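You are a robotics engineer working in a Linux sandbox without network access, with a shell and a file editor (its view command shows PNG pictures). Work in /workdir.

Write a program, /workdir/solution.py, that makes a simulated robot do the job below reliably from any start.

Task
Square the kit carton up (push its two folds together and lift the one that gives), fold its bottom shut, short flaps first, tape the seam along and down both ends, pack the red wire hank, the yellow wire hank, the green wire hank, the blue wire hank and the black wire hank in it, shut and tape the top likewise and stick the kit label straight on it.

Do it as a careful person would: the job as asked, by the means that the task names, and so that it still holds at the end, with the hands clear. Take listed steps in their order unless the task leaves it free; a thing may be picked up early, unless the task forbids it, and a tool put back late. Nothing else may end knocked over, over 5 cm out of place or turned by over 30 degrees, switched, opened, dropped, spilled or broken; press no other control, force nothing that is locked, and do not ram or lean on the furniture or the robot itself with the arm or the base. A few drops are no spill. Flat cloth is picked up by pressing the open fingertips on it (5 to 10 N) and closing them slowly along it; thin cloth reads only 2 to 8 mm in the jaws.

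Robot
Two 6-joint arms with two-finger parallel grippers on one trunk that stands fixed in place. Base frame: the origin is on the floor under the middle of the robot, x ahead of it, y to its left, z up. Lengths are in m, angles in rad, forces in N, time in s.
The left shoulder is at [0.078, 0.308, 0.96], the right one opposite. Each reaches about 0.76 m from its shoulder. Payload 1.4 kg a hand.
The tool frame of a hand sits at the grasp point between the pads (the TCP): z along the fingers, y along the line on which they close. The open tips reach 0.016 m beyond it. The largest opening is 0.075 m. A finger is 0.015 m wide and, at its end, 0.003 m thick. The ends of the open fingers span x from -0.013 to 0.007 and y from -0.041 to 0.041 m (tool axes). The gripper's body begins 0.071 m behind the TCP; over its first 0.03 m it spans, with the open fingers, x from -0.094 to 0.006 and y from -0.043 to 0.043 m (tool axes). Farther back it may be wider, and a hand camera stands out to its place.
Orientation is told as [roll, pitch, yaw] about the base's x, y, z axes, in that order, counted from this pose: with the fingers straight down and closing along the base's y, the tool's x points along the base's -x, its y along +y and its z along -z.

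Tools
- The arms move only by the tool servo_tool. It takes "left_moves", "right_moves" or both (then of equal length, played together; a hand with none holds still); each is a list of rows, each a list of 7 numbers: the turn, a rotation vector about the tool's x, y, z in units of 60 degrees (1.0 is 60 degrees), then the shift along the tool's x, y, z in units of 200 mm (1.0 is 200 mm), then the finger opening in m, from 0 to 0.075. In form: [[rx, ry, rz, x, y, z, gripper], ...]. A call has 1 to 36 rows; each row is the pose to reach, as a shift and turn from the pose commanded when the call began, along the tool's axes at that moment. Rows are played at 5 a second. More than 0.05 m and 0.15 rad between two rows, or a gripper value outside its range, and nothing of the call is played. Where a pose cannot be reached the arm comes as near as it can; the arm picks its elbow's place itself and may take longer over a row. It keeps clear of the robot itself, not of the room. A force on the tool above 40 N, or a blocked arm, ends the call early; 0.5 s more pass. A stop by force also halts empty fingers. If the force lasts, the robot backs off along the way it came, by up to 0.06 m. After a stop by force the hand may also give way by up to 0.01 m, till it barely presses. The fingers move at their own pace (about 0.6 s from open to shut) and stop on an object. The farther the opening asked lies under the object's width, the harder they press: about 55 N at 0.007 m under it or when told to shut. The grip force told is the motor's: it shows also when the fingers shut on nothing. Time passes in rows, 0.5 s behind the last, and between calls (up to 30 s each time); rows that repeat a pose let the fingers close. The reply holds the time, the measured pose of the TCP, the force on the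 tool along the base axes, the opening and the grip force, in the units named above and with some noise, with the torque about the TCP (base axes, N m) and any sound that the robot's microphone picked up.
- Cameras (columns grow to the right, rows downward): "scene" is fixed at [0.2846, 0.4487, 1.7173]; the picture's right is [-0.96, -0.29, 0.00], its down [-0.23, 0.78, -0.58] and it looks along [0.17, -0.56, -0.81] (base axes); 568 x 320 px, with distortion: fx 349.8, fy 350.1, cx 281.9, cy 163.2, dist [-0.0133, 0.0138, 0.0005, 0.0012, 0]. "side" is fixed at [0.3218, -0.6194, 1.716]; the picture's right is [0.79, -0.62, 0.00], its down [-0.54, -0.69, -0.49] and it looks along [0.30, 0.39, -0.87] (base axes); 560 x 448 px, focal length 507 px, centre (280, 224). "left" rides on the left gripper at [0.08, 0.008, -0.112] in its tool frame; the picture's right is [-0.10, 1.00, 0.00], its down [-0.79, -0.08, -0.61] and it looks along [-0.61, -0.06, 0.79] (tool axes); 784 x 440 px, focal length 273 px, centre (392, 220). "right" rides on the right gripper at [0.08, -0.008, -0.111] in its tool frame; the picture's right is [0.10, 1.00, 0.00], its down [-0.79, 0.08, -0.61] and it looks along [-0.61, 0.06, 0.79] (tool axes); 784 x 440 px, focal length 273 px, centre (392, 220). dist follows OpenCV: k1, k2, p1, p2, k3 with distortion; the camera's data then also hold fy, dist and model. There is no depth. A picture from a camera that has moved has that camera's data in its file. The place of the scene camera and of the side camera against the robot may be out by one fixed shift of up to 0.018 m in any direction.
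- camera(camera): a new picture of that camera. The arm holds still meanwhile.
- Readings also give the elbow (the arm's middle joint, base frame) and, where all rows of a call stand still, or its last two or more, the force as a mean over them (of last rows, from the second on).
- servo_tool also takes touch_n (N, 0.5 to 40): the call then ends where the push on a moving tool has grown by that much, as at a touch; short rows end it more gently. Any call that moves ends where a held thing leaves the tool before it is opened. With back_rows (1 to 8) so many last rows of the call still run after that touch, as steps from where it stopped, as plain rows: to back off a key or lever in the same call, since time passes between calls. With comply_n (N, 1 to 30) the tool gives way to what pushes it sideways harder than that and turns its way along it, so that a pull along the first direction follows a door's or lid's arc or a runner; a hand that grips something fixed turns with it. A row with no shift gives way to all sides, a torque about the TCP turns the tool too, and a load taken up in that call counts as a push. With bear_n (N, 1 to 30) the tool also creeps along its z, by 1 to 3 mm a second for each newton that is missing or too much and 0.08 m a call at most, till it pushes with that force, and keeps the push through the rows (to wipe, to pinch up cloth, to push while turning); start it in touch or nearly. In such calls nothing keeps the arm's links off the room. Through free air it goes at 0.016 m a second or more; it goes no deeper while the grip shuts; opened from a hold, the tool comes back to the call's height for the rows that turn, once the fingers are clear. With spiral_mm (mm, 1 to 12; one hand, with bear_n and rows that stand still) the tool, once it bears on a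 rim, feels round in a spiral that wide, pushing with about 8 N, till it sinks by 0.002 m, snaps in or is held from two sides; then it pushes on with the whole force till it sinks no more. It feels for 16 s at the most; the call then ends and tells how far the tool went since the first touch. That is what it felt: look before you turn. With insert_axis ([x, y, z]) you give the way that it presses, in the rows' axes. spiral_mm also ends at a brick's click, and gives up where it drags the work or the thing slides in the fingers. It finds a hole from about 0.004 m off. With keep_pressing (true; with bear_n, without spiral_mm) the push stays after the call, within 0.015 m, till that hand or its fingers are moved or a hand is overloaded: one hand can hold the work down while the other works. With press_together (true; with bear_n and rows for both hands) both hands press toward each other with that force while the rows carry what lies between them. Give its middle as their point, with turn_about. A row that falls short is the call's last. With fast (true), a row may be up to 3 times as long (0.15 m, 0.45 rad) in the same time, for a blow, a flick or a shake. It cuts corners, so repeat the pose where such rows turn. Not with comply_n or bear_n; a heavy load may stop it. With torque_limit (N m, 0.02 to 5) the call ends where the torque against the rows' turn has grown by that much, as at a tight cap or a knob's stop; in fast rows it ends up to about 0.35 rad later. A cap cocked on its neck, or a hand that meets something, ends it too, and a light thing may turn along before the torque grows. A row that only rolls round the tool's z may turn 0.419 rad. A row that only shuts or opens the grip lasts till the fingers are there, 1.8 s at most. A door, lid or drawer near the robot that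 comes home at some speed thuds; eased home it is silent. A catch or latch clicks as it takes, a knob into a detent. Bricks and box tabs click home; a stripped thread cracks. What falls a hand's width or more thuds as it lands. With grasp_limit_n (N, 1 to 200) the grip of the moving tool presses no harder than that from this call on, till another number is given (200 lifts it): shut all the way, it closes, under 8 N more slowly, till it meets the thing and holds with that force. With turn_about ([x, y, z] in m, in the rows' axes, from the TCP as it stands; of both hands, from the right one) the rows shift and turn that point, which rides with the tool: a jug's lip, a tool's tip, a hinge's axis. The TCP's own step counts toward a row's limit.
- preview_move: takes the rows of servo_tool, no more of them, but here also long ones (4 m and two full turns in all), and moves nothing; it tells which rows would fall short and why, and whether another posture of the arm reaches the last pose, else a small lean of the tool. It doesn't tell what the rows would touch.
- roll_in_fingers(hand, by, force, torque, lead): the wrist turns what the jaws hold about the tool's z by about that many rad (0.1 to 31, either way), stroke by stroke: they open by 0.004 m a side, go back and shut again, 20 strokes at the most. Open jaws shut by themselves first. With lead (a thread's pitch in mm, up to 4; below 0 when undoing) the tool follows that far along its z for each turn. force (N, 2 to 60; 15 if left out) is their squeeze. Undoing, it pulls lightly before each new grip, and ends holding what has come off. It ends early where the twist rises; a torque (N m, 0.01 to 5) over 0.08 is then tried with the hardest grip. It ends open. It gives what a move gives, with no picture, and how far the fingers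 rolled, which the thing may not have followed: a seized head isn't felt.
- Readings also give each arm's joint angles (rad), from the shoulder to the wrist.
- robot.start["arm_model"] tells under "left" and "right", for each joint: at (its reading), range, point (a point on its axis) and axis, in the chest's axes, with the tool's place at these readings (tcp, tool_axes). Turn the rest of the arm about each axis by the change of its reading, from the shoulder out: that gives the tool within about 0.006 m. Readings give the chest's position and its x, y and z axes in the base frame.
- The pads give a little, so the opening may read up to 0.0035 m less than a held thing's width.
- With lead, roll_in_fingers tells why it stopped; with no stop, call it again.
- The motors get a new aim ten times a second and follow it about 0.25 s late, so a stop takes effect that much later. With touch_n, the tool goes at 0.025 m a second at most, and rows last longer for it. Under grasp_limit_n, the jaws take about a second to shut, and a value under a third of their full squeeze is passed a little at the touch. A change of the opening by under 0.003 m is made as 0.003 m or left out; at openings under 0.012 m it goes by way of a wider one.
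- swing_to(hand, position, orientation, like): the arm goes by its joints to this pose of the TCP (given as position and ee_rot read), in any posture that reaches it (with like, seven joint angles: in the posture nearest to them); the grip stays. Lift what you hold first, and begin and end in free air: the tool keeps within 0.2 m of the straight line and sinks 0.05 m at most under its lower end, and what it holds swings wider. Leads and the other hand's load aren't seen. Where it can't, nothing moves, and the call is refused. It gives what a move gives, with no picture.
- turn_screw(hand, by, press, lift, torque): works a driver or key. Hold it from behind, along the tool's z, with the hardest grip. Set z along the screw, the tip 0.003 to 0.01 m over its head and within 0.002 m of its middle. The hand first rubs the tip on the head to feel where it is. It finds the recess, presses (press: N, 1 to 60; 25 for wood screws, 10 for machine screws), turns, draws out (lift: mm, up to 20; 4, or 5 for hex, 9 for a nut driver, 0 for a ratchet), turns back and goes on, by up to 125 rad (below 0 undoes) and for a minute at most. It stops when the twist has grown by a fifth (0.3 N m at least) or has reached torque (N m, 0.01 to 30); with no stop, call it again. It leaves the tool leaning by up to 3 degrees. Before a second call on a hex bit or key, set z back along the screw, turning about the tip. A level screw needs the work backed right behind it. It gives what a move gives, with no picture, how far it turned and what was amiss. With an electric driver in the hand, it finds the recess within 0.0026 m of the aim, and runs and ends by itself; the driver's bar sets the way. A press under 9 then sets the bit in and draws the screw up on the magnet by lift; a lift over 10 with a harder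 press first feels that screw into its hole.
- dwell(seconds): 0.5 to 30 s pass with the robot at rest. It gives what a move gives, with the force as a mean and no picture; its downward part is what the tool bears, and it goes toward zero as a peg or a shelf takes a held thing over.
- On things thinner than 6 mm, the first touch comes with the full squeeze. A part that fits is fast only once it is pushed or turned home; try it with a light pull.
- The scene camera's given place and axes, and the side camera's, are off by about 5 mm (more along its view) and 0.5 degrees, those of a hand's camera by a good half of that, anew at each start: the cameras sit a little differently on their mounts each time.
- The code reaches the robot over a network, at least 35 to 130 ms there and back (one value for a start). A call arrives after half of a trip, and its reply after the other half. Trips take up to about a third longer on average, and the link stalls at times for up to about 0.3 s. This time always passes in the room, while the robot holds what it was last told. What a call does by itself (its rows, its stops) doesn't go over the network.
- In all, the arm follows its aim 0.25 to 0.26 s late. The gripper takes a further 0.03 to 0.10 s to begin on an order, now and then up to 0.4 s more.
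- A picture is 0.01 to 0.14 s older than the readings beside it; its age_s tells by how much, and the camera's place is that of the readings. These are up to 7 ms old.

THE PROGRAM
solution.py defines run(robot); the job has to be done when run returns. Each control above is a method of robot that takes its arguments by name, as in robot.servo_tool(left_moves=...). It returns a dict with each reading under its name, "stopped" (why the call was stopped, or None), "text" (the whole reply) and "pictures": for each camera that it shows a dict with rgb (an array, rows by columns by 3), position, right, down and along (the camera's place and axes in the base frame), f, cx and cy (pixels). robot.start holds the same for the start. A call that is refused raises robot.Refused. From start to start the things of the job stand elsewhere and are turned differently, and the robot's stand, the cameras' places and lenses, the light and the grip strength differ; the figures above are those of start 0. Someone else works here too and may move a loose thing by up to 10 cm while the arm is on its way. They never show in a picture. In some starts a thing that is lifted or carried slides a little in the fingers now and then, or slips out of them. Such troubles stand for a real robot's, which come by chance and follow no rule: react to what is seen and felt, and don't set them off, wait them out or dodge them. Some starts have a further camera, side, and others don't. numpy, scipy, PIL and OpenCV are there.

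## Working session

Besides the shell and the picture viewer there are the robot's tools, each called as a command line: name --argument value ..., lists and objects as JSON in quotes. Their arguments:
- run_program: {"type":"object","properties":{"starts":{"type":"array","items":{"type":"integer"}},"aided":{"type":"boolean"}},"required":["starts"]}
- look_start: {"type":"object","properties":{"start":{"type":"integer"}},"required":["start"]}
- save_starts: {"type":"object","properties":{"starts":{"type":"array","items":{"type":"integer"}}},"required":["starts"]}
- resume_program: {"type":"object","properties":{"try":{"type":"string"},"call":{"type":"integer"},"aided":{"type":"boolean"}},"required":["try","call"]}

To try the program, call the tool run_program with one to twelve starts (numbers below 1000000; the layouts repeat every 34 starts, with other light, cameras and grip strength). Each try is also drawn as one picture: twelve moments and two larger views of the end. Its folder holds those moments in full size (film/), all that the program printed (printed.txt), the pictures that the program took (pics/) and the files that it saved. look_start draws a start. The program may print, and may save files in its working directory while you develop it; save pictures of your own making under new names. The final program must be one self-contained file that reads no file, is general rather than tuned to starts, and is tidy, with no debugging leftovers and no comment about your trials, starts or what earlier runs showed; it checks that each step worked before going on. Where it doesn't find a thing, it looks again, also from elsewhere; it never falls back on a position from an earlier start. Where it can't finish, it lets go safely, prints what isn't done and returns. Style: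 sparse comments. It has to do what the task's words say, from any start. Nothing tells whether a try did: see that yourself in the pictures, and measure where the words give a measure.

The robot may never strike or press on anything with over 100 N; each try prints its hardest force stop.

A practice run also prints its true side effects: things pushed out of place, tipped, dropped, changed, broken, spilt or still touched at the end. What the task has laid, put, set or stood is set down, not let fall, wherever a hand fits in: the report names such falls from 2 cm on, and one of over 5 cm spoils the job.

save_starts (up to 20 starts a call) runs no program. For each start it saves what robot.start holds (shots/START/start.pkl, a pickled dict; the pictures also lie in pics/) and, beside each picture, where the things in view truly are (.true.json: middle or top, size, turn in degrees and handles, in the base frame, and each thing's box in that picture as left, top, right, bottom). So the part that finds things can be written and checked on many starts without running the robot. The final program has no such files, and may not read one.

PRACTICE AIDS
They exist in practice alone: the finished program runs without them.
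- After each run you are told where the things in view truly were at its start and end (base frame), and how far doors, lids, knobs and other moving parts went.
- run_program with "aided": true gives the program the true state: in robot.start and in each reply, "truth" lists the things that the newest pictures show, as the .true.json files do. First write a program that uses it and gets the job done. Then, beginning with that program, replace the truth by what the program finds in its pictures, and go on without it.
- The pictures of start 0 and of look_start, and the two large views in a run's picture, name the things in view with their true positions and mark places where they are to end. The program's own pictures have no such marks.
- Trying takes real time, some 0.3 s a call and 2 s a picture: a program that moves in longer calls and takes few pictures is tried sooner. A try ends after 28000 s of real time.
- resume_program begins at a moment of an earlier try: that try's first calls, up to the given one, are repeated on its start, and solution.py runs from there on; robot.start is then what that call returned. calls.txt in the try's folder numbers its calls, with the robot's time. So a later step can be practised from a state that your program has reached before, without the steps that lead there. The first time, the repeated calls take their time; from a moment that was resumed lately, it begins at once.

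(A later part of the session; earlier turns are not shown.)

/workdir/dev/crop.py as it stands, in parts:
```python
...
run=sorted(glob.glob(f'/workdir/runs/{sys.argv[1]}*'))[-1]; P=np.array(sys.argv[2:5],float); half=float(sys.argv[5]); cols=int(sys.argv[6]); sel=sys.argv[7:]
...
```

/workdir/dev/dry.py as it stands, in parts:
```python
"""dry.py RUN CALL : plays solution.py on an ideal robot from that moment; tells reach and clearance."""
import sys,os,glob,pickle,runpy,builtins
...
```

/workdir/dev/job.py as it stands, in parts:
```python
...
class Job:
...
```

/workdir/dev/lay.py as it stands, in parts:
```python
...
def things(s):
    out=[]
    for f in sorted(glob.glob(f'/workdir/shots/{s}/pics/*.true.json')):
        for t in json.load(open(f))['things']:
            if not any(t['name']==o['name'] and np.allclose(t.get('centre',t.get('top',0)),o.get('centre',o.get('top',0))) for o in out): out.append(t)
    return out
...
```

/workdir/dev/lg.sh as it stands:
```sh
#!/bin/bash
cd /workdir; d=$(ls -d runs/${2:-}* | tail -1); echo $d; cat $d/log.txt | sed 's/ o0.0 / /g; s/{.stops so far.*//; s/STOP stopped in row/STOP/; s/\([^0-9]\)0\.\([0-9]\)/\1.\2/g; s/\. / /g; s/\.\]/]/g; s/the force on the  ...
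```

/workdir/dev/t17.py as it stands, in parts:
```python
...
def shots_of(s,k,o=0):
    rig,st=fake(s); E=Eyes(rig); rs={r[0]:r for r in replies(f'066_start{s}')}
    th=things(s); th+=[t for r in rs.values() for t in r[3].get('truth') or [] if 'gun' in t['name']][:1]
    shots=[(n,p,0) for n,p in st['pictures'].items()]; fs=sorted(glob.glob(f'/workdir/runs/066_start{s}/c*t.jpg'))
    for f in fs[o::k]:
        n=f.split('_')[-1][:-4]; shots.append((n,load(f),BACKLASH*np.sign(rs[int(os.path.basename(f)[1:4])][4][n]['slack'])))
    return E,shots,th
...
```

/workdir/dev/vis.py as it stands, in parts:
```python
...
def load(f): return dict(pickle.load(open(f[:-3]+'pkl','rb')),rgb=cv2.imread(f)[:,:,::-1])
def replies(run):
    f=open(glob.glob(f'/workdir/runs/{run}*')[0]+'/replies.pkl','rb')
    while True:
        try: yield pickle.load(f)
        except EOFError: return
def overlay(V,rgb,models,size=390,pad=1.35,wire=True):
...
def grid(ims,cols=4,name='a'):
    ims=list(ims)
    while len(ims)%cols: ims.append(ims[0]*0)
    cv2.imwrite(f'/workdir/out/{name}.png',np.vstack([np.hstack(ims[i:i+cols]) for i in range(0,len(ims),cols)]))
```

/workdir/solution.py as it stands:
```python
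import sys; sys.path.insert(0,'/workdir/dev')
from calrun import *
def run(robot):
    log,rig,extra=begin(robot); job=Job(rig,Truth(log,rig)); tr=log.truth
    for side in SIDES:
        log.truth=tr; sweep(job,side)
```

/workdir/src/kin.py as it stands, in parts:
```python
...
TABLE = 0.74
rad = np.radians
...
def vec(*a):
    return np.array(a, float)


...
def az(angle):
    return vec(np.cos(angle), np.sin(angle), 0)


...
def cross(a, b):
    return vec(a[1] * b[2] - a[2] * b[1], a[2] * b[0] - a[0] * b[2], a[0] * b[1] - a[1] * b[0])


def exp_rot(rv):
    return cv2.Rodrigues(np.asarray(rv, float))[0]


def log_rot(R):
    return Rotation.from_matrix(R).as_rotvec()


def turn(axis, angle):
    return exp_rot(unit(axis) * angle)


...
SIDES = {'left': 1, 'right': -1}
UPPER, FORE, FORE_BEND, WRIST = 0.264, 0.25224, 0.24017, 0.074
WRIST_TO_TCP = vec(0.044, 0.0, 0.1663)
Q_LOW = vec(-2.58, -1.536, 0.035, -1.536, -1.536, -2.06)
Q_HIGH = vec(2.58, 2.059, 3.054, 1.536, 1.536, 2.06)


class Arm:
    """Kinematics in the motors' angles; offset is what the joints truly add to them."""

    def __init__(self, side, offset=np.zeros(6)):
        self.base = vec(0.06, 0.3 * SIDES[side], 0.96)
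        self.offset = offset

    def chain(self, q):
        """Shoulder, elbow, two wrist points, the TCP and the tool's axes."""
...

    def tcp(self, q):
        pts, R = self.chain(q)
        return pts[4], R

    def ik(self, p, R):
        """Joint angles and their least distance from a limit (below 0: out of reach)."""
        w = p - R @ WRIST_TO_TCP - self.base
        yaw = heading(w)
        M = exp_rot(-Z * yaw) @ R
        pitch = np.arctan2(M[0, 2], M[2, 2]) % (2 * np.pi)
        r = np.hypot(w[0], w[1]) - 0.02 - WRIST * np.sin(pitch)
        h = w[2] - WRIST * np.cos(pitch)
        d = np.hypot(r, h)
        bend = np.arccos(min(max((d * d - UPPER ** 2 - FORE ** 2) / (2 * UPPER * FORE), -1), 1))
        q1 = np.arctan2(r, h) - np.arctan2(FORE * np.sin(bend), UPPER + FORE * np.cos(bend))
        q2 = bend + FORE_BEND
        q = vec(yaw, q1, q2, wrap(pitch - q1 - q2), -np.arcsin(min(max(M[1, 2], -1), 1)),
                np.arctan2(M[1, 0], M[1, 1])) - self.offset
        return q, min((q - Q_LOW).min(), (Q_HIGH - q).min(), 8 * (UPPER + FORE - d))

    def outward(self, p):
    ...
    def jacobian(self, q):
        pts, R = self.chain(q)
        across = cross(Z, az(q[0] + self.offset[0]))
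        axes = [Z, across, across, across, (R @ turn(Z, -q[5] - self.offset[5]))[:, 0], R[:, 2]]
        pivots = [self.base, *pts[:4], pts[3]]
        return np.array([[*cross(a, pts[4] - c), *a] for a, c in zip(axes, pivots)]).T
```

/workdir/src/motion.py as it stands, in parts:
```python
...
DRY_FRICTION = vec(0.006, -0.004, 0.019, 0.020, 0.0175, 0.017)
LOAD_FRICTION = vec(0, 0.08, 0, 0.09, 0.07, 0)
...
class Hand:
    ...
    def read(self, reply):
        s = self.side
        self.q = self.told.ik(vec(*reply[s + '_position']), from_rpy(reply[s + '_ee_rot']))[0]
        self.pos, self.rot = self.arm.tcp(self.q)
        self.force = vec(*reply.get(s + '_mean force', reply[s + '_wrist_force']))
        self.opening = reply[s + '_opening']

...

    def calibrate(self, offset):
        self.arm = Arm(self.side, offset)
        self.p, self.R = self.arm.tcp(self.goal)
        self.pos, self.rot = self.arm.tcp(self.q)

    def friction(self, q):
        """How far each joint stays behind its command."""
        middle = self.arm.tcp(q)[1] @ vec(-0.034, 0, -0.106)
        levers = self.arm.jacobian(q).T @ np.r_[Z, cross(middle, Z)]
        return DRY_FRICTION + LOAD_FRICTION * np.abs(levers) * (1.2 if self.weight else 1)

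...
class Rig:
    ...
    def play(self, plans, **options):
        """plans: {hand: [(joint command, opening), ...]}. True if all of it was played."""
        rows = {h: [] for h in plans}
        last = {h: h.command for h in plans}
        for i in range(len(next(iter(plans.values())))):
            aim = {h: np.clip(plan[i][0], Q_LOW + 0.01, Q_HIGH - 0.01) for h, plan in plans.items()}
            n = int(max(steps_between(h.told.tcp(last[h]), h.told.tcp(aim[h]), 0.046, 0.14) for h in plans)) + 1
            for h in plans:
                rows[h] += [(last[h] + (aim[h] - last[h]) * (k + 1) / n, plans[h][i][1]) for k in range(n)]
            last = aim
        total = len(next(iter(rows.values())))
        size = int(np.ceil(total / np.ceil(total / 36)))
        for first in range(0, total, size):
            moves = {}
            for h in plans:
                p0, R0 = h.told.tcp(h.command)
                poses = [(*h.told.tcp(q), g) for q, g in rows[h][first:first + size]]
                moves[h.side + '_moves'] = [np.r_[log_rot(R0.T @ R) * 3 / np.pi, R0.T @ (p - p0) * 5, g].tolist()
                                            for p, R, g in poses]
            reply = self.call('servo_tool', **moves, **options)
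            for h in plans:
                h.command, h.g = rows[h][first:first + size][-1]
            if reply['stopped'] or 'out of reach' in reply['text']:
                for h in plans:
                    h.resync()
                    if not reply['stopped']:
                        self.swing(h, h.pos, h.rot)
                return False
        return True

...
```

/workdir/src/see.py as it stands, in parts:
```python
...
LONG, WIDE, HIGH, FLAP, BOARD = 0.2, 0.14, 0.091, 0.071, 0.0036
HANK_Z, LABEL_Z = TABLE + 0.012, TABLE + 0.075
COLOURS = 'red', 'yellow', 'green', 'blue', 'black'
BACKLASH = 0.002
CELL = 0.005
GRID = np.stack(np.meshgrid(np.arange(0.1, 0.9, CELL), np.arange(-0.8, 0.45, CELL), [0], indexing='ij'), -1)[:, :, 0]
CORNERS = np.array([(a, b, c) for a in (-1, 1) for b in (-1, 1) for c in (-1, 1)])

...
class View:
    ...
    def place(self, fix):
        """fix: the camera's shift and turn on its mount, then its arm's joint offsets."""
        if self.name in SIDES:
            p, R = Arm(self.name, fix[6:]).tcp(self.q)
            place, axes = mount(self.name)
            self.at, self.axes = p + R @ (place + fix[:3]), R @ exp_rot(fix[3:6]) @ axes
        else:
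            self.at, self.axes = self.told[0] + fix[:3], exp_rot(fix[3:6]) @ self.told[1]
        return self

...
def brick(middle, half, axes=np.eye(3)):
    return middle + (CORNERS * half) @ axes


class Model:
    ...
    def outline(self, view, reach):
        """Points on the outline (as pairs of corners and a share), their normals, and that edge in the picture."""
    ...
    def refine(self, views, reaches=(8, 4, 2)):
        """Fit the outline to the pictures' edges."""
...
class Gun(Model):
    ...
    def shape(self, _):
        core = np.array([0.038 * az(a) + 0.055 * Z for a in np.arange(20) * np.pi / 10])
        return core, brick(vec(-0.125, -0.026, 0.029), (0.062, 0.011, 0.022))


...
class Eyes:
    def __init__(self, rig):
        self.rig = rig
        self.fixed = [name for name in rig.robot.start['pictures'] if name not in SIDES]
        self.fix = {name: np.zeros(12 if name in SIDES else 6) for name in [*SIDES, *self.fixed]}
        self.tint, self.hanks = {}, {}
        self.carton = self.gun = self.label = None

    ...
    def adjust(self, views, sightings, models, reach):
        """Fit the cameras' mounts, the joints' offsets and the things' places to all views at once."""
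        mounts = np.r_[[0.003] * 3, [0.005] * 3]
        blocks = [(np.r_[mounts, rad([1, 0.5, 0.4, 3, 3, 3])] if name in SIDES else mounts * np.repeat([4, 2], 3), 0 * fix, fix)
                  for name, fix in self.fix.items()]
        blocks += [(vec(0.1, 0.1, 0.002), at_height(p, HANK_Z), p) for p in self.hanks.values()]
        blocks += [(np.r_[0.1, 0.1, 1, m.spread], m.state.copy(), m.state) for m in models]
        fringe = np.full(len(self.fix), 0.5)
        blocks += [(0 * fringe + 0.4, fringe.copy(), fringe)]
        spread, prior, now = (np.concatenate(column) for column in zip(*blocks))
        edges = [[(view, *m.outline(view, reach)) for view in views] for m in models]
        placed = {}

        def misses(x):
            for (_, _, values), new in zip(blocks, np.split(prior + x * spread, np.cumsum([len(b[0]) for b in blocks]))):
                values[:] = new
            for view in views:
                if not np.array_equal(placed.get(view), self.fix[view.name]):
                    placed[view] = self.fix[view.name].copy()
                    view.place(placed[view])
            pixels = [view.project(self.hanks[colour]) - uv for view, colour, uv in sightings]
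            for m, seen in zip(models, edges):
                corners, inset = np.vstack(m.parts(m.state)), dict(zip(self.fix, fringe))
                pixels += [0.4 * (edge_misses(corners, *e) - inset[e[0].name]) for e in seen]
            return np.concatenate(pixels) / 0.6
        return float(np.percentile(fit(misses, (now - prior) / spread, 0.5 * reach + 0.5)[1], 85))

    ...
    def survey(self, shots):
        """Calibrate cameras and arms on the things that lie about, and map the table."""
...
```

```bash
cd /workdir; python - <<'E'
s=open('src/kin.py').read()
a=s.index('class Arm:'); b=s.index('    def tcp(self, q):')
s=s[:a]+'''def levers(q):
    """The lever of the hand's weight about each joint."""
    pitch = q[1] + q[2] + q[3]
    wrist = (WRIST + 0.06 * np.cos(q[4])) * np.sin(pitch)
    elbow = wrist + FORE * np.sin(q[1] + q[2] - FORE_BEND)
    return vec(0, elbow + UPPER * np.sin(q[1]), elbow, wrist, 0.06 * np.sin(q[4]) * np.cos(pitch), 0)


class Arm:
    """Kinematics in the motors' angles: as read, or with errors (six joint offsets and a shift) as they truly are."""

    def __init__(self, side, errors=None):
        self.base, self.offset, self.flex = vec(0.06, 0.3 * SIDES[side], 0.96), np.zeros(6), 0
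        if errors is not None:
            self.offset, self.flex = errors[:6] - 0.25 * FLEX * np.eye(6)[1], FLEX
            self.base = self.base + errors[6:] + errors[3] * vec(0.24, 0, -0.044) + errors[4] * 0.13 * Y

    def true(self, q):
        return q + self.offset + self.flex * levers(q)

    def chain(self, q):
        """Shoulder, elbow, two wrist points, the TCP and the tool's axes."""
        q = self.true(q)
        out = az(q[0])
        pts = [self.base + 0.02 * out]
        pitch = q[1] + q[2] + q[3]
        for length, a in ((UPPER, q[1]), (FORE, q[1] + q[2] - FORE_BEND), (WRIST, pitch)):
            pts.append(pts[-1] + length * (np.sin(a) * out + np.cos(a) * Z))
        R = exp_rot(Z * q[0]) @ exp_rot(Y * pitch) @ exp_rot(X * q[4]) @ exp_rot(Z * q[5])
        return pts + [pts[-1] + R @ WRIST_TO_TCP], R

'''+s[b:]
s=s.replace('''np.arctan2(M[1, 0], M[1, 1])) - self.offset
''','''np.arctan2(M[1, 0], M[1, 1])) - self.offset
        q -= self.flex * levers(q)
''')
s=s.replace('''        across = cross(Z, az(q[0] + self.offset[0]))
        axes = [Z, across, across, across, (R @ turn(Z, -q[5] - self.offset[5]))[:, 0], R[:, 2]]''','''        q = self.true(q)
        across = cross(Z, az(q[0]))
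        axes = [Z, across, across, across, (R @ turn(Z, -q[5]))[:, 0], R[:, 2]]''')
s=s.replace('''Q_HIGH = vec(2.58, 2.059, 3.054, 1.536, 1.536, 2.06)
''','''Q_HIGH = vec(2.58, 2.059, 3.054, 1.536, 1.536, 2.06)
FLEX = vec(0, 0.027, 0, 0.055, 0.08, 0)
''')
open('src/kin.py','w').write(s)
s=open('src/motion.py').read()
s=s.replace('''        middle = self.arm.tcp(q)[1] @ vec(-0.034, 0, -0.106)
        levers = self.arm.jacobian(q).T @ np.r_[Z, cross(middle, Z)]
        return DRY_FRICTION + LOAD_FRICTION * np.abs(levers) * (1.2 if self.weight else 1)''','''        return DRY_FRICTION + LOAD_FRICTION * np.abs(levers(q)) * (1.2 if self.weight else 1)''')
s=s.replace('''    def calibrate(self, offset):
        self.arm = Arm(self.side, offset)''','''    def calibrate(self, errors):
        self.arm = Arm(self.side, errors)''')
open('src/motion.py','w').write(s)
s=open('src/see.py').read()
s=s.replace("np.zeros(12 if name in SIDES else 6)","np.zeros(15 if name in SIDES else 6)")
s=s.replace("""        mounts = np.r_[[0.003] * 3, [0.005] * 3]
        blocks = [(np.r_[mounts, rad([1, 0.5, 0.4, 3, 3, 3])] if name in SIDES else mounts * np.repeat([4, 2], 3), 0 * fix, fix)
                  for name, fix in self.fix.items()]
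        blocks += [(vec(0.1, 0.1, 0.002),""","""        blocks = [(HAND_SPREAD if name in SIDES else FIXED_SPREAD, 0 * fix, fix) for name, fix in self.fix.items()]
        blocks += [(vec(0.1, 0.1, 0.002),""")
s=s.replace("BACKLASH = 0.002\n","""BACKLASH = 0.002
HAND_SPREAD = np.r_[[0.0025] * 3, [0.005] * 3, rad([0.45, 0.5, 0.5, 3, 3, 3]), [0.003] * 3]
FIXED_SPREAD = np.repeat([0.009, 0.008], 3)
""")
s=s.replace("TABLE + 0.012, TABLE + 0.075","TABLE + 0.01, TABLE + 0.075").replace("then its arm's joint offsets","then its arm's errors")
open('src/see.py','w').write(s)
E
cd dev; python - <<'E'
import sys; sys.path.insert(0,'/workdir/src')
from kin import *
a=Arm('left',np.r_[rad([.5,.3,.2,3,-2,1]),0,0,0])
for q in np.random.rand(4,6)*[1,.6,1,1,1,1]+[-.5,0,1,.3,-.5,-.5]:
    R=a.tcp(q)[1]; print(levers(q).round(3),(-a.jacobian(q).T@np.r_[Z,cross(R@vec(-.034,0,-.106),Z)]).round(3),np.abs(a.ik(*a.tcp(q))[0]-q).max())
E
python t15.py 0,6,31,29,33 3
```

```text
[ 0.     0.351  0.34   0.091 -0.01   0.   ] [ 0.     0.34   0.327  0.078 -0.007  0.   ] 7.669418422762142e-05
[0.    0.345 0.266 0.03  0.02  0.   ] [ 0.     0.328  0.247  0.012  0.021 -0.003] 7.633153153940864e-05
[0.    0.451 0.303 0.054 0.006 0.   ] [ 0.     0.435  0.285  0.035  0.009 -0.002] 0.0001020733504680793
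[ 0.     0.376  0.358  0.111 -0.008  0.   ] [ 0.     0.368  0.348  0.1   -0.009  0.003] 6.39705558572734e-05
0 6s err 0.96 hk red[-6 -3] yel[-11  -2] gre[-8 -8] blu[-11  -8] bla[-8 -4] Carton[-1 -8]0.2 Label[-6  0]0.2 [0.01 0.4 ] 
    [ 0.5 -0.3  0.6  0.6  2.2  2.5  0.1 -0.2  0. ] [-0.2 -0.8  0.8 -5.4  1.  -0.8 -0.1  0.1 -0.1]
6 7s err 0.82 hk red[-6  1] yel[-11   4] gre[3 4] blu[0 8] bla[-7 -1] Carton[-1 -1]0.6 Label[-2  3]-0.1 Gun[3 4]-4.9 [0.02 0.69] 
    [ 0.  -0.1  1.3  2.7  0.1 -1.1  0.2  0.2  0.4] [-0.   0.7 -1.1 -3.4 -3.5 -0.2 -0.3 -0.2  0.2]
31 7s err 0.91 hk red[-1 -3] yel[-7  5] gre[1 5] blu[-2  5] bla[-4 -6] Carton[3 0]-0.2 Label[ 0 -2]-0.3 Gun[-2  2]3.9 [0.02 0.66] 
    [ 0.6  0.2  0.8  0.3  2.4 -4.   0.2  0.   0.2] [-0.4  0.2 -0.2  2.6 -0.7  0.1 -0.2 -0.1  0.1]
29 7s err 0.81 hk red[-1 -2] yel[ 3 -1] gre[-5 -8] blu[-2 -7] bla[-1 -1] Carton[-1 -1]0.4 Label[-2  1]0.1 Gun[3 4]1.1 [0.01 0.52] 
    [ 0.1 -0.5  0.4  4.7 -0.6  0.6 -0.  -0.1  0. ] [-0.2 -0.8  0.2  0.5 -1.4 -1.3 -0.   0.1 -0.2]
33 7s err 0.89 hk red[-6 -2] yel[0 3] gre[-2  6] blu[-5  5] bla[-3 -1] Carton[ 1 -6]-0.4 Label[-2 -4]0.3 Gun[-4  1]-4.5 [0.02 0.57] 
    [ 0.1 -0.1  0.8 -0.7  1.4 -3.   0.1  0.1  0.1] [ 0.3  0.2  0.7  1.1  0.3 -4.4 -0.  -0.1  0.2]
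```

```bash
cd /workdir; sed -i 's/wrist = (WRIST + 0.06 \* np.cos(q\[4\])) \* np.sin(pitch)$/wrist = (WRIST + 0.06 * np.cos(q[4])) * np.sin(pitch) + 0.012 * np.cos(pitch)/' src/kin.py; cd dev; python t15.py 6 1
```

```text
6 16s err 0.94 hk red[-7  0] yel[-12   2] gre[2 2] blu[-1  7] bla[-8 -3] Carton[ 1 -2]0.6 Label[-3  2]-0.5 Gun[1 4]-4.1 [0.01 0.61] 
    [ 0.2  0.   1.1  2.9  0.2 -1.   0.1 -0.   0.4] [-0.5  0.2 -0.1 -3.8 -3.8 -0.4 -0.2 -0.   0.2]
```

View /workdir/out/a.png

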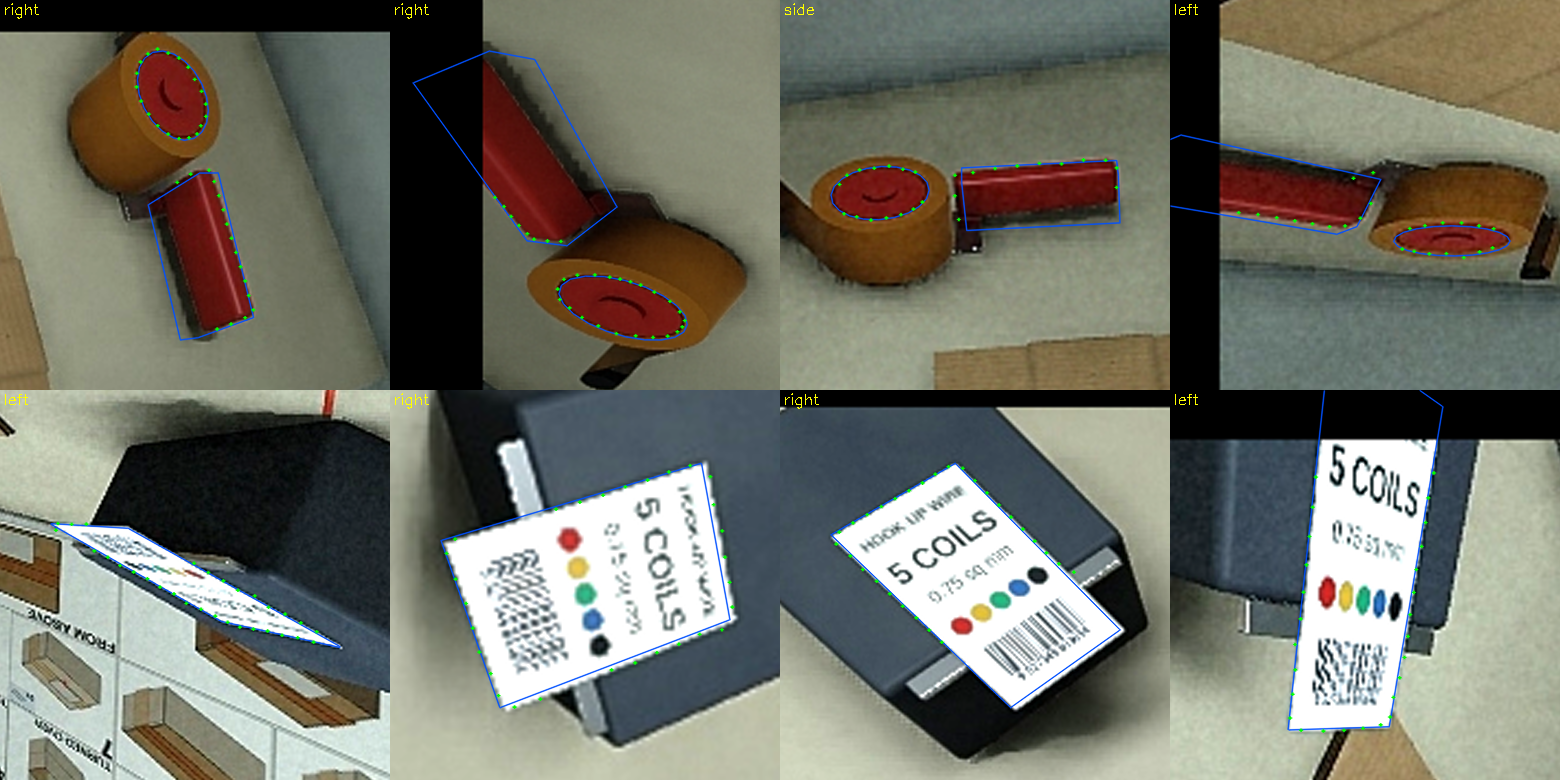

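```bash
cd /workdir/dev; cat > t20.py <<'E'
from t17 import *
class G2(Gun):
    spread=(.01,)*8
    def shape(self,a):
        core=np.array([a[0]*az(t)+a[1]*Z for t in np.arange(20)*np.pi/10])
        return core,brick(vec(*a[2:5]),a[5:8])
for s in map(int,sys.argv[1].split(',')):
    E,shots,th=shots_of(s,1); E.survey(shots)
    g=G2(*E.gun.state,.038,.055,-.122,-.026,.03,.06,.011,.015); g.refine(E.views,(6,4,3,2,2))
    t=[t for t in th if 'gun' in t['name']]
    print(s,g.state[:2],np.degrees(g.state[2]).round(1),(g.state[3:]*1000).round(1),g.support,t)
    best=sorted(range(len(shots)),key=lambda i:-len(g.outline(E.views[i],3)[0]))[:8]; grid([overlay(E.views[i],shots[i][1]['rgb'],[g]) for i in best],name=f'g{s}')
E
(python t20.py 29,31 > /tmp/a.txt 2>&1 &); python t20.py 0,33,6;  cat /tmp/a.txt
```

```text
0 [ 0.655 -0.556] 32.3 [  36.6   54.1 -124.5  -26.1   29.9   63.6    9.9   15.2] 400 []
33 [ 0.536 -0.542] 362.1 [  36.6   55.1 -123.9  -26.4   30.4   62.8   11.2   15.5] 200 [{'name': 'red tape gun', 'centre': [0.507, -0.553, 0.769], 'size': [0.307, 0.125, 0.058], 'yaw': 1.0, 'tilt': 0, 'foot_top_z': [0.74, 0.798], 'handles': [[0.414, -0.572, 0.769]]}]
6 [ 0.603 -0.594] 354.4 [  38.1   52.4 -125.7  -23.6   29.7   63.4    9.5   15.2] 221 [{'name': 'red tape gun', 'centre': [0.564, -0.598, 0.769], 'size': [0.307, 0.125, 0.058], 'yaw': -6.0, 'tilt': 0, 'foot_top_z': [0.74, 0.798], 'handles': [[0.47, -0.604, 0.769]]}]
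29 [ 0.516 -0.51 ] 9.9 [  37.    52.2 -125.   -23.3   30.7   64.1    9.    14.2] 223 [{'name': 'red tape gun', 'centre': [0.482, -0.527, 0.769], 'size': [0.307, 0.125, 0.058], 'yaw': 9.0, 'tilt': 0, 'foot_top_z': [0.74, 0.798], 'handles': [[0.392, -0.558, 0.769]]}]
31 [ 0.481 -0.495] 27.2 [  37.7   52.5 -123.   -20.    31.9   62.3   10.7   15.7] 135 [{'name': 'red tape gun', 'centre': [0.458, -0.516, 0.769], 'size': [0.307, 0.125, 0.058], 'yaw': 27.0, 'tilt': 0, 'foot_top_z': [0.74, 0.798], 'handles': [[0.382, -0.574, 0.769]]}]
```

View /workdir/out/g0.png

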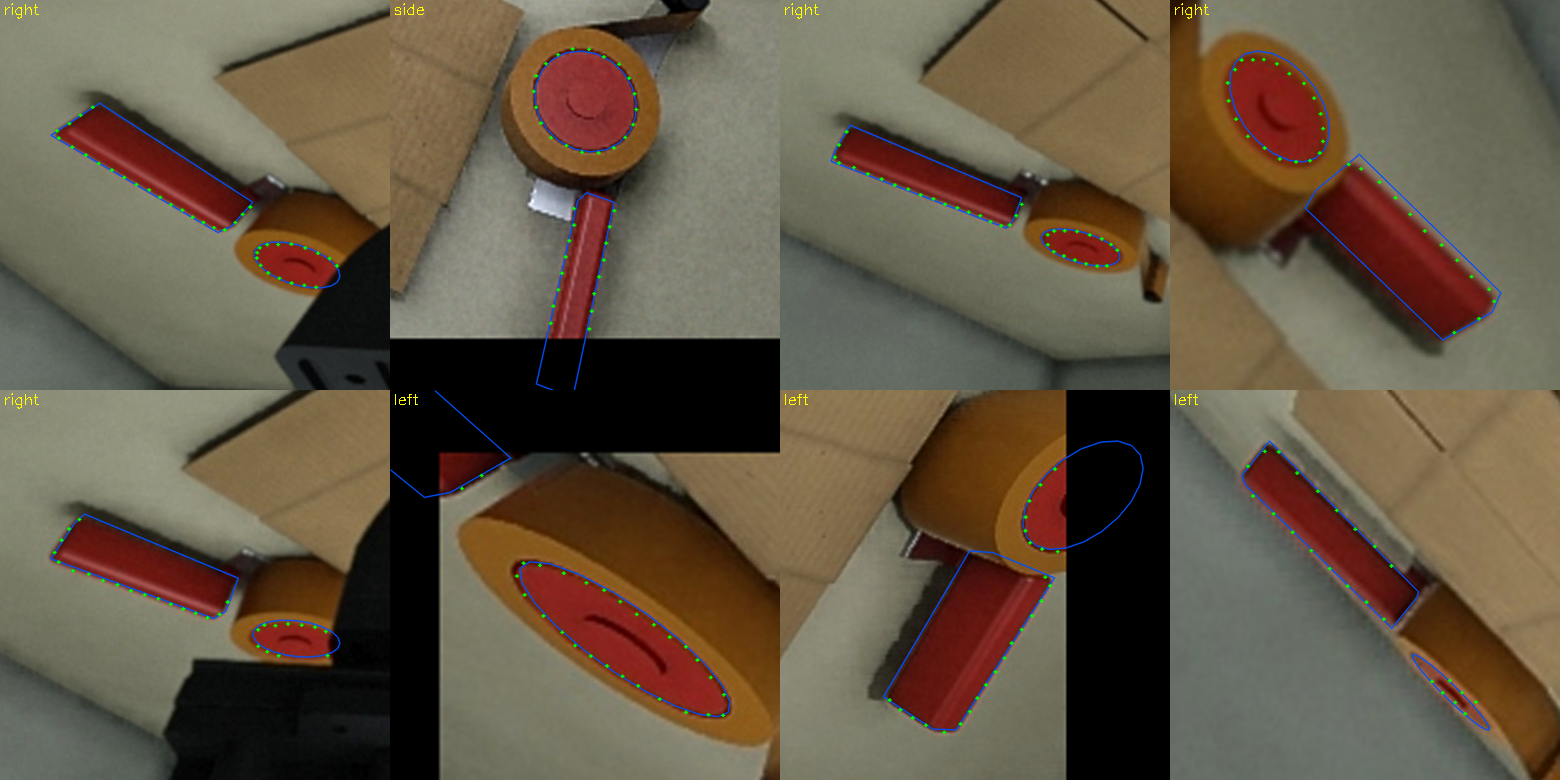

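```bash
cd /workdir; python - <<'E'
s=open('src/see.py').read()
s=s.replace("0.038 * az(a) + 0.055 * Z","0.037 * az(a) + 0.054 * Z").replace("brick(vec(-0.125, -0.026, 0.029), (0.062, 0.011, 0.022))","brick(vec(-0.125, -0.025, 0.03), (0.063, 0.01, 0.015))")
open('src/see.py','w').write(s)
E
cat dev/lay.py; cd dev; python - <<'E'
from vis import *
from lay import things
for s in range(34):
    th=things(s); o=f'{s:2d}'
    for t in th:
        if t['name']=='kit carton':
            c=vec(*t['centre'])+.0715*az(rad(t['yaw'])); o+=f" flat {c[0]:.2f} {c[1]:.2f} {t['yaw']:4.0f}"
    for t in th:
        if t['name']=='kit label': o+=f" | lab {t['centre'][0]:.2f} {t['centre'][1]:.2f} {t['yaw']+90:4.0f}"
    for t in th:
        if 'gun' in t['name']: o+=f" | gun {t['centre'][0]:.2f} {t['centre'][1]:.2f} {t['yaw']:4.0f}"
    print(o, sorted({t['name'] for t in th if 'carton' not in t['name'] and 'hank' not in t['name'] and 'label' not in t['name']}) if s<2 else '')
E
ls out | head -40
```

```text
import json,glob,numpy as np,cv2,pickle,sys
sys.path.insert(0,'/workdir/dev')
from ortho import ortho
def things(s):
    out=[]
    for f in sorted(glob.glob(f'/workdir/shots/{s}/pics/*.true.json')):
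        for t in json.load(open(f))['things']:
            if not any(t['name']==o['name'] and np.allclose(t.get('centre',t.get('top',0)),o.get('centre',o.get('top',0))) for o in out): out.append(t)
    return out
if __name__=='__main__':
  for k,rng in enumerate((range(0,18),range(18,34))):
    ims=[]
    for s in rng:
        st=pickle.load(open(f'/workdir/shots/{s}/start.pkl','rb')); res=0.004
        P=st['pictures']; im=ortho(P['scene'],x0=0.12,x1=0.92,y0=-0.8,y1=0.6,res=res)
        for n in('side','right'):
            if n in P:
                o=ortho(P[n],x0=0.12,x1=0.92,y0=-0.8,y1=0.6,res=res); m=im.sum(2)==0; im[m]=o[m]
        im=im[:,:,::-1].copy(); px=lambda x,y:(int((0.6-y)/res),int((0.92-x)/res))
        for t in things(s):
            if 'hank' in t['name']: cv2.circle(im,px(*t['centre'][:2]),9,(255,0,255),1)
        cv2.drawMarker(im,px(0.44,-0.15),(0,0,255),0,12); cv2.drawMarker(im,px(0.44,0),(255,0,0),0,8)
        cv2.putText(im,str(s)+('s' if 'side' in P else ''),(3,18),0,0.6,(0,255,255),2); ims.append(im)
    while len(ims)%4: ims.append(ims[0]*0)
    cv2.imwrite(f'/workdir/out/l{k}.png',np.vstack([np.hstack(ims[i:i+4]) for i in range(0,len(ims),4)]))
 0 flat 0.52 -0.37  -66 | lab 0.63 -0.06   18 ['tote']
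 1 | lab 0.56 0.17    0 []
 2 flat 0.47 -0.28 -104 | lab 0.62 0.12    7 
 3 flat 0.52 -0.34  -57 | lab 0.63 -0.01   25 
 4 flat 0.51 -0.34  -45 | lab 0.62 -0.01   -2 
 5 flat 0.54 -0.21    4 | lab 0.59 0.06   -8 
 6 flat 0.50 -0.25  -99 | lab 0.63 0.03   25 
 7 flat 0.43 -0.22  -88 | lab 0.54 0.24   13 
 8 flat 0.39 -0.30  -93 | lab 0.58 0.04  -25 
 9 flat 0.49 -0.19  -86 | lab 0.60 0.10  -24 
10 flat 0.41 -0.25   -5 | lab 0.51 -0.07   -9 
11 flat 0.33 -0.24 -100 | lab 0.54 0.05   -8 
12 flat 0.42 -0.27 -101 | lab 0.52 0.20  -34 
13 flat 0.46 -0.28 -104 | lab 0.65 0.02   27 
14 flat 0.41 -0.41 -129 | lab 0.59 0.06    9 
15 flat 0.40 -0.25  -90 | lab 0.51 0.07    0 
16 flat 0.45 -0.28  -86 | lab 0.60 0.03    4 
17 flat 0.49 -0.31  -96 | lab 0.70 0.05  -21 
18 flat 0.49 -0.36 -101 | lab 0.64 -0.14    7 
19 flat 0.50 -0.30  -76 | lab 0.60 0.13   -7 
20 flat 0.51 -0.20  -83 | lab 0.60 0.13   -6 
21 flat 0.36 -0.18  -88 | lab 0.59 0.21  -17 
22 flat 0.51 -0.23 -120 | lab 0.72 0.10   28 
23 flat 0.42 -0.30  -88 | lab 0.57 0.07   -6 
24 flat 0.54 -0.26  -78 | lab 0.63 0.01    6 
25 flat 0.51 -0.20   -7 | lab 0.60 0.27  -25 
26 flat 0.45 -0.30  -80 | lab 0.52 0.06  -10 
27 flat 0.42 -0.22  -98 | lab 0.54 0.09    4 
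28 flat 0.44 -0.24 -100 | lab 0.58 0.10   -8 
29 flat 0.49 -0.25 -101 | lab 0.60 0.15   13 
30 flat 0.46 -0.14  -59 | lab 0.55 0.11   -1 
31 flat 0.46 -0.18 -115 | lab 0.54 0.09   -4 
32 flat 0.41 -0.38  -88 | lab 0.58 -0.04  -28 
33 flat 0.36 -0.17  -79 | lab 0.48 0.20  -24 ls: cannot access 'out': No such file or directory
```

View /workdir/out/l0.png

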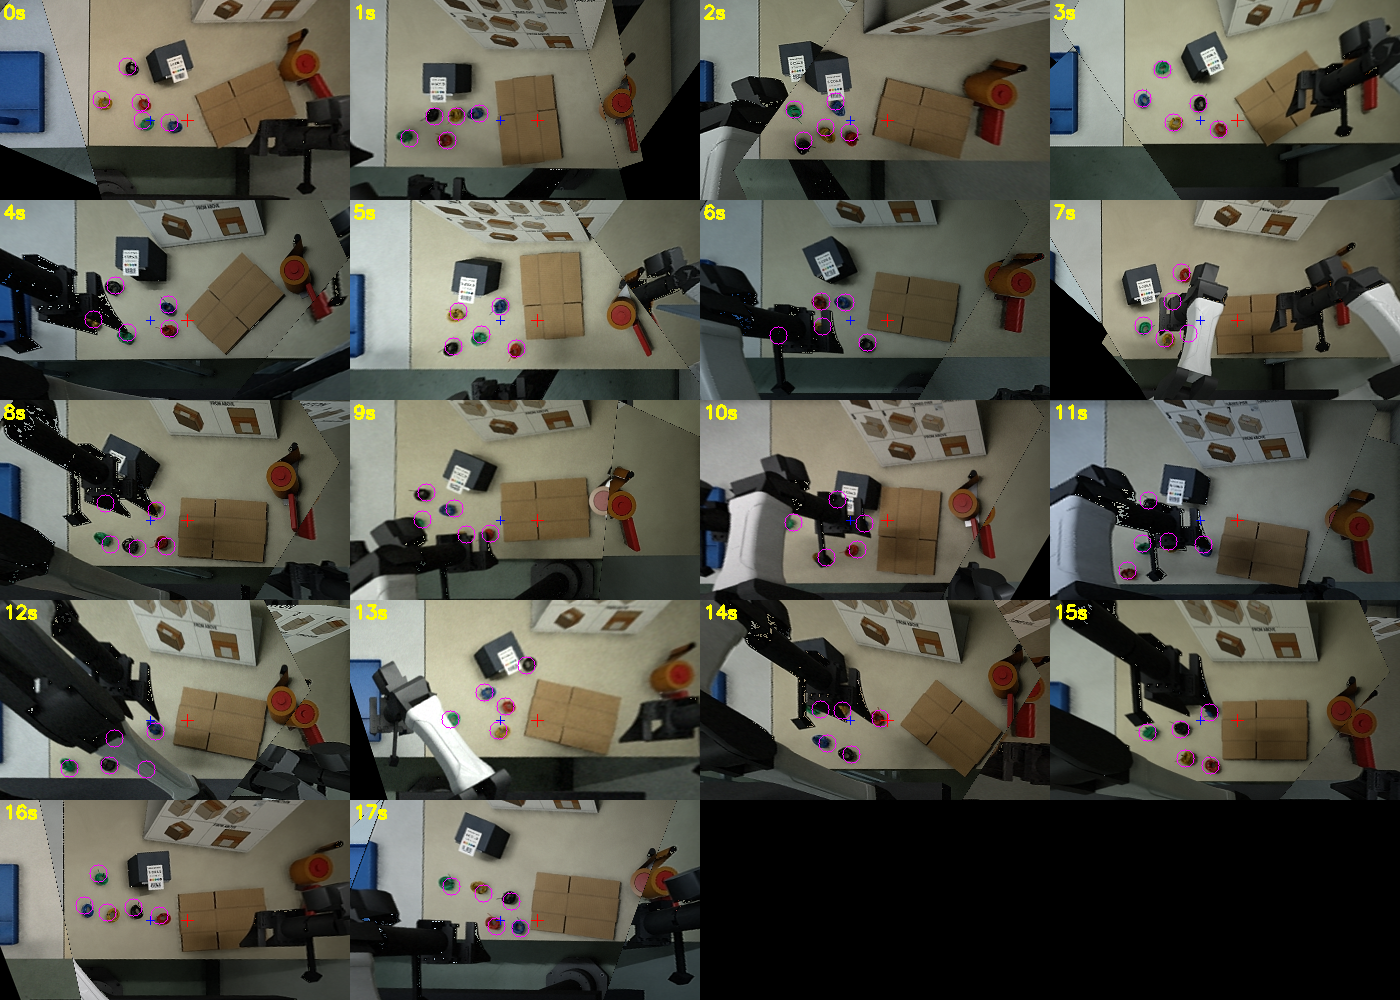

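View /workdir/out/l1.png

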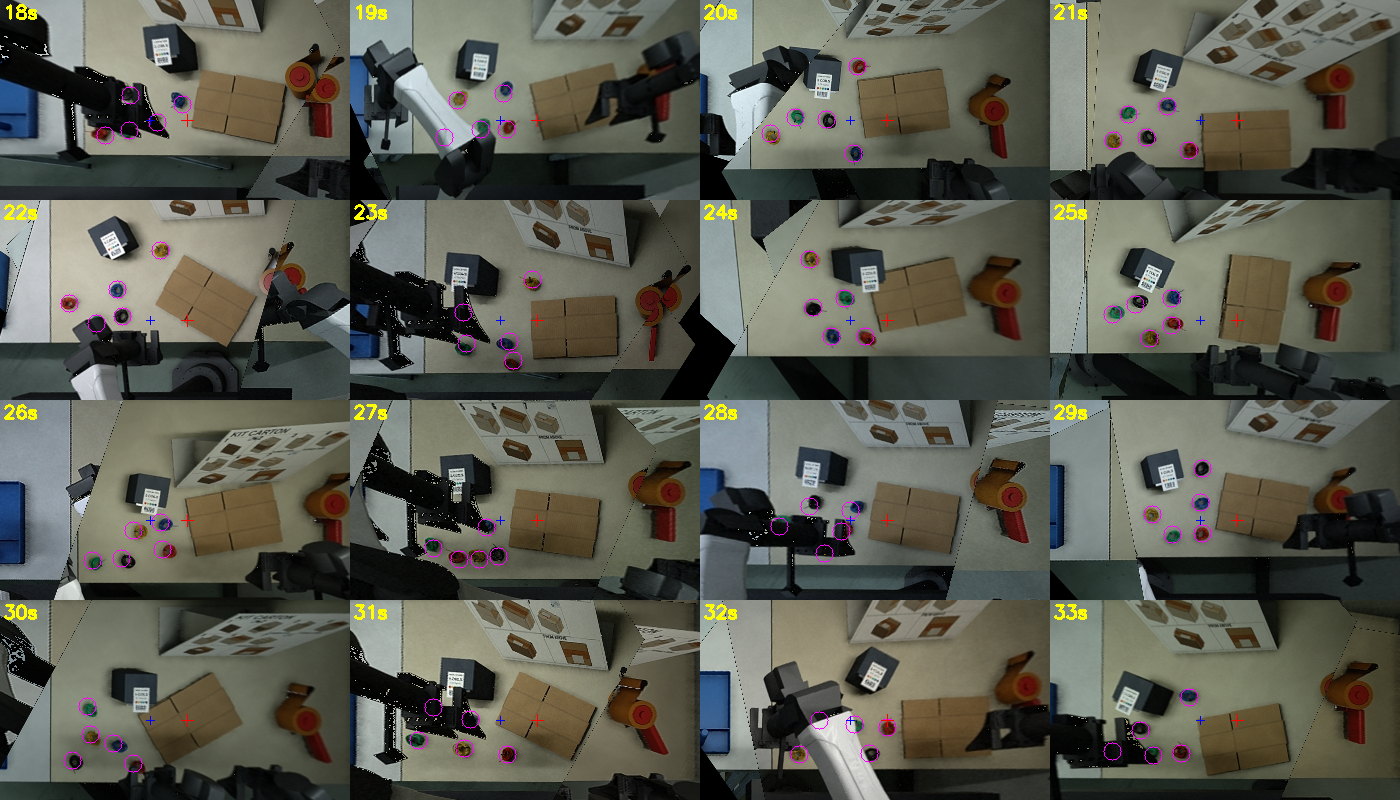

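```bash
cd /workdir; mkdir -p old/dev2; mv dev/{kin,motion,job,harness,devrun,dry,geo,gunx,see0,calrun,ba_gun,fit,jq,ls}.py dev/t{1,2,3,4,5,6,7,8,9,10,11,12,13,14}.py dev/dry0.sh old/dev2/ 2>/dev/null; rm -rf dev/__pycache__
cat > dev/harness.py <<'E'
"""Development only: logging, checkpoints."""
import sys; sys.path[:0]=['/workdir/src','/workdir/dev']
import pickle,time,os,glob,json,re,traceback
from job import *
import see,motion,job as jobmod
np.set_printoptions(precision=3,suppress=True,linewidth=200)
STD={'stopped','text','time_s','chest position','chest axes','truth','pictures','taken'}
def short(n): return ''.join(w[0] for w in n.replace('kit carton ','').replace('back','Kack').split()).upper()
def truth_line(tr):
    out=[];ang=[]
    for t in tr or []:
        if t['name']=='kit carton': out.append(f"C{t['centre']} yaw{t.get('yaw')} tilt{t.get('tilt')}")
        elif 'now' in t: ang.append(f"{short(t['name'])}={t['now']:.0f}") if abs(t['now'])>=0.5 and short(t['name']) not in('KW',) else 0
    return ' '.join(out+sorted(ang))
def tidy(o): return re.sub(r'(?<=\S) +(?=[\d\]-])',' ',o).replace('[ ','[')
def where():
    fs=[f for f in traceback.extract_stack() if f.filename.endswith(('job.py','solution.py'))]
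    return f'{fs[-1].name}:{fs[-1].lineno}' if fs else ''
class LogRig(Rig):
    def __init__(s,robot):
        super().__init__(robot); s.n=0; s.last=''; s.truth=robot.start.get('truth'); s.f=open('replies.pkl','wb')
    def call(s,name,**k):
        s.n+=1
        try: r=super().call(name,**k)
        except s.robot.Refused as e:
            print(f'#{s.n} {name} REFUSED',e); raise
        pickle.dump((s.n,name,k,{a:b for a,b in r.items() if a!='pictures'},{h.side:dict(vars(h)) for h in s.hands}),s.f); s.f.flush()
        if r.get('truth'): s.truth=r['truth']
        if name=='camera':
            p=r['pictures'][k['camera']]
            cv2.imwrite(f"c{s.n:03d}_{k['camera']}.jpg",p['rgb'][:,:,::-1],[1,97])
            pickle.dump({a:b for a,b in p.items() if a!='rgb'},open(f"c{s.n:03d}_{k['camera']}.pkl",'wb'))
            o=f"#{s.n} cam {k['camera']}"
        else: o=f"#{s.n} t{r.get('time_s')} {where()} "+('' if name=='servo_tool' else name)
        for H in s.hands:
            h=H.side
            if (h+'_moves' in k or k.get('hand')==h or name=='dwell') and h+'_position' in r:
                o+=f" {h[0].upper()}{H.pos} F{H.force.round()} o{H.opening} e{((H.pos-H.p)*1000).round().astype(int)}{np.degrees(log_rot(H.rot@H.R.T)).round().astype(int)}"
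        ex={a:b for a,b in r.items() if a not in STD and not a.startswith(('left_','right_')) and 'joints allow' not in a and a!='stops so far'}
        if r.get('stopped'): o+=f" STOP {r['stopped']}"
        if ex: o+=f" {ex}"
        tl=truth_line(r.get('truth'))
        if tl and tl!=s.last: o+='\n      '+tl; s.last=tl
        print(tidy(o),flush=True); return r
def T(rig,name): return [t for t in rig.truth or [] if name in t['name']]
class Keep(pickle.Pickler):
    def persistent_id(s,o): return 'rig' if isinstance(o,Rig) else 'eyes' if isinstance(o,Eyes) else o.side if isinstance(o,Hand) else None
def save(job):
    rig=job.rig
    Keep(open(f'ck{rig.n}.pkl','wb')).dump((rig.n,rig.heard,[vars(h) for h in rig.hands],{k:v for k,v in vars(job.eyes).items() if k!='views'},vars(job))); print('CHECKPOINT',rig.n)
def restore(job,ck):
    rig=job.rig
    class Take(pickle.Unpickler):
        def persistent_load(s,k): return {'rig':rig,'eyes':job.eyes,'left':rig.left,'right':rig.right}[k]
    rig.n,rig.heard,hands,eyes,own=Take(open(glob.glob(f'/workdir/runs/{ck[0]}*/ck{ck[1]}.pkl')[0],'rb')).load()
    for h,d in zip(rig.hands,hands): vars(h).update(d)
    vars(job.eyes).update(eyes); vars(job).update(own)
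def play(robot,steps,ck=None,make=LogRig):
    if make is LogRig: sys.stdout=open('log.txt','w',buffering=1)
    job=Job(make(robot))
    if ck: restore(job,ck)
    for st in steps:
        name,*args=st if isinstance(st,tuple) else (st,); print('==',getattr(name,'__name__',name),*args)
        try: (name(job,*args) if callable(name) else getattr(job,name)(*args))
        except Exception as e:
            print(traceback.format_exc()[-900:]); print('FAILED',repr(e),file=sys.__stdout__); break
        save(job)
    return job
E
cat > dev/geo.py <<'E'
"""Development only: rough shapes for clearance checks and drawings."""
from harness import *
from scipy.spatial import cKDTree
E
sed -n '4,$p' old/dev2/geo.py | grep -v '^def az' | sed 's/q,m=ik(side,p,R); pts,_=chain(side,q)/q,m=Arm(side).ik(p,R); pts,_=Arm(side).chain(q)/' >> dev/geo.py
cat > dev/mk.sh <<'E'
#!/bin/bash
# mk.sh RUN CALL "steps" [-]  (RUN = s: from the start); extra code on stdin if the last arg is -
cd /workdir
{ echo "import sys; sys.path.insert(0,'/workdir/dev')"; echo "from harness import *"
  [ "${@: -1}" = - ] && cat
  echo "def run(robot):"
  if [ "$1" = s ]; then echo "    play(robot,[$2])"; else echo "    play(robot,[$3],ck=('$1',$2))"; fi; } > solution.py
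python -c "import solution" && python -m pyflakes src/job.py 2>/dev/null | grep -v "import \*\|may be undefined"; true
E
cat dev/sheet.py dev/crop.py | head -50; python -m pyflakes --version
```

```text
import sys,cv2,numpy as np,glob,os
# sheet.py run cols scale n1 n2 ...   (hand pictures are turned upright)
run=sorted(glob.glob(f'/workdir/runs/{sys.argv[1]}*'))[-1]; cols=int(sys.argv[2]); sc=float(sys.argv[3])
sel=sys.argv[4:]
fs=sorted(glob.glob(run+'/c*.jpg'),key=lambda f:int(os.path.basename(f)[1:].split('_')[0]))
def ok(f):
    b=os.path.basename(f); n=int(b[1:].split('_')[0])
    cams=[s for s in sel if s.isalpha()]; nums=[s for s in sel if not s.isalpha()]
    if cams and not any(c in b for c in cams): return False
    if not nums: return True
    for s in nums:
        a=s.split('-')
        if int(a[0])<=n<=int(a[-1]): return True
ims=[]
for f in filter(ok,fs):
    im=cv2.imread(f)
    if 'left' in f or 'right' in f: im=im[::-1,::-1]
    m=np.percentile(im,97); im=(np.clip(im/max(m,60),0,1.1)**0.8*225).astype('u1')
    k=min(784/im.shape[1],440/im.shape[0])*sc
    im=cv2.resize(im,None,fx=k,fy=k,interpolation=cv2.INTER_AREA if k<1 else cv2.INTER_CUBIC)
    cv2.putText(im,os.path.basename(f)[1:-4],(4,16),0,0.55,(0,255,255),1); ims.append(im)
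H=max(i.shape[0] for i in ims);W=max(i.shape[1] for i in ims)
ims=[cv2.copyMakeBorder(i,0,H-i.shape[0],0,W-i.shape[1],0) for i in ims]
while len(ims)%cols: ims.append(ims[0]*0)
cv2.imwrite('/workdir/out/a.png',np.vstack([np.hstack(ims[i:i+cols]) for i in range(0,len(ims),cols)]))
print(run,len(ims))
import sys,cv2,numpy as np,glob,os,pickle
from ortho import proj
# crop.py run x y z half_m cols [numbers|cams] : pictures cut round a point
run=sorted(glob.glob(f'/workdir/runs/{sys.argv[1]}*'))[-1]; P=np.array(sys.argv[2:5],float); half=float(sys.argv[5]); cols=int(sys.argv[6]); sel=sys.argv[7:]
fs=sorted(glob.glob(run+'/c*.jpg'),key=lambda f:int(os.path.basename(f)[1:].split('_')[0])); ims=[]; S=min(500,1560//cols)
cams=[s for s in sel if s.isalpha()]; nums=[s.split('-') for s in sel if not s.isalpha()]
for f in fs:
    b=os.path.basename(f); n=int(b[1:].split('_')[0])
    if cams and not any(c in b for c in cams) or nums and not any(int(a[0])<=n<=int(a[-1]) for a in nums): continue
    p=pickle.load(open(f[:-3]+'pkl','rb')); im=cv2.imread(f); al=P-p['position']; d=np.linalg.norm(al); al/=d
    r=np.cross(al,[0,0,1.]); r/=np.linalg.norm(r); dn=np.cross(al,r); g=np.linspace(-half,half,S)
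    uv,z=proj(p,P+g[None,:,None]*r+g[:,None,None]*dn); uv[z<0.01]=-9
    o=cv2.remap(im,uv[...,0].astype('f4'),uv[...,1].astype('f4'),cv2.INTER_CUBIC); o=(np.clip(o/max(np.percentile(o,97),60),0,1.1)**0.8*225).astype('u1')
    cv2.putText(o,b[1:-4],(4,16),0,0.55,(0,255,255),1); ims.append(o)
while len(ims)%cols: ims.append(ims[0]*0)
cv2.imwrite('/workdir/out/a.png',np.vstack([np.hstack(ims[i:i+cols]) for i in range(0,len(ims),cols)]))
python3.13: No module named pyflakes
```

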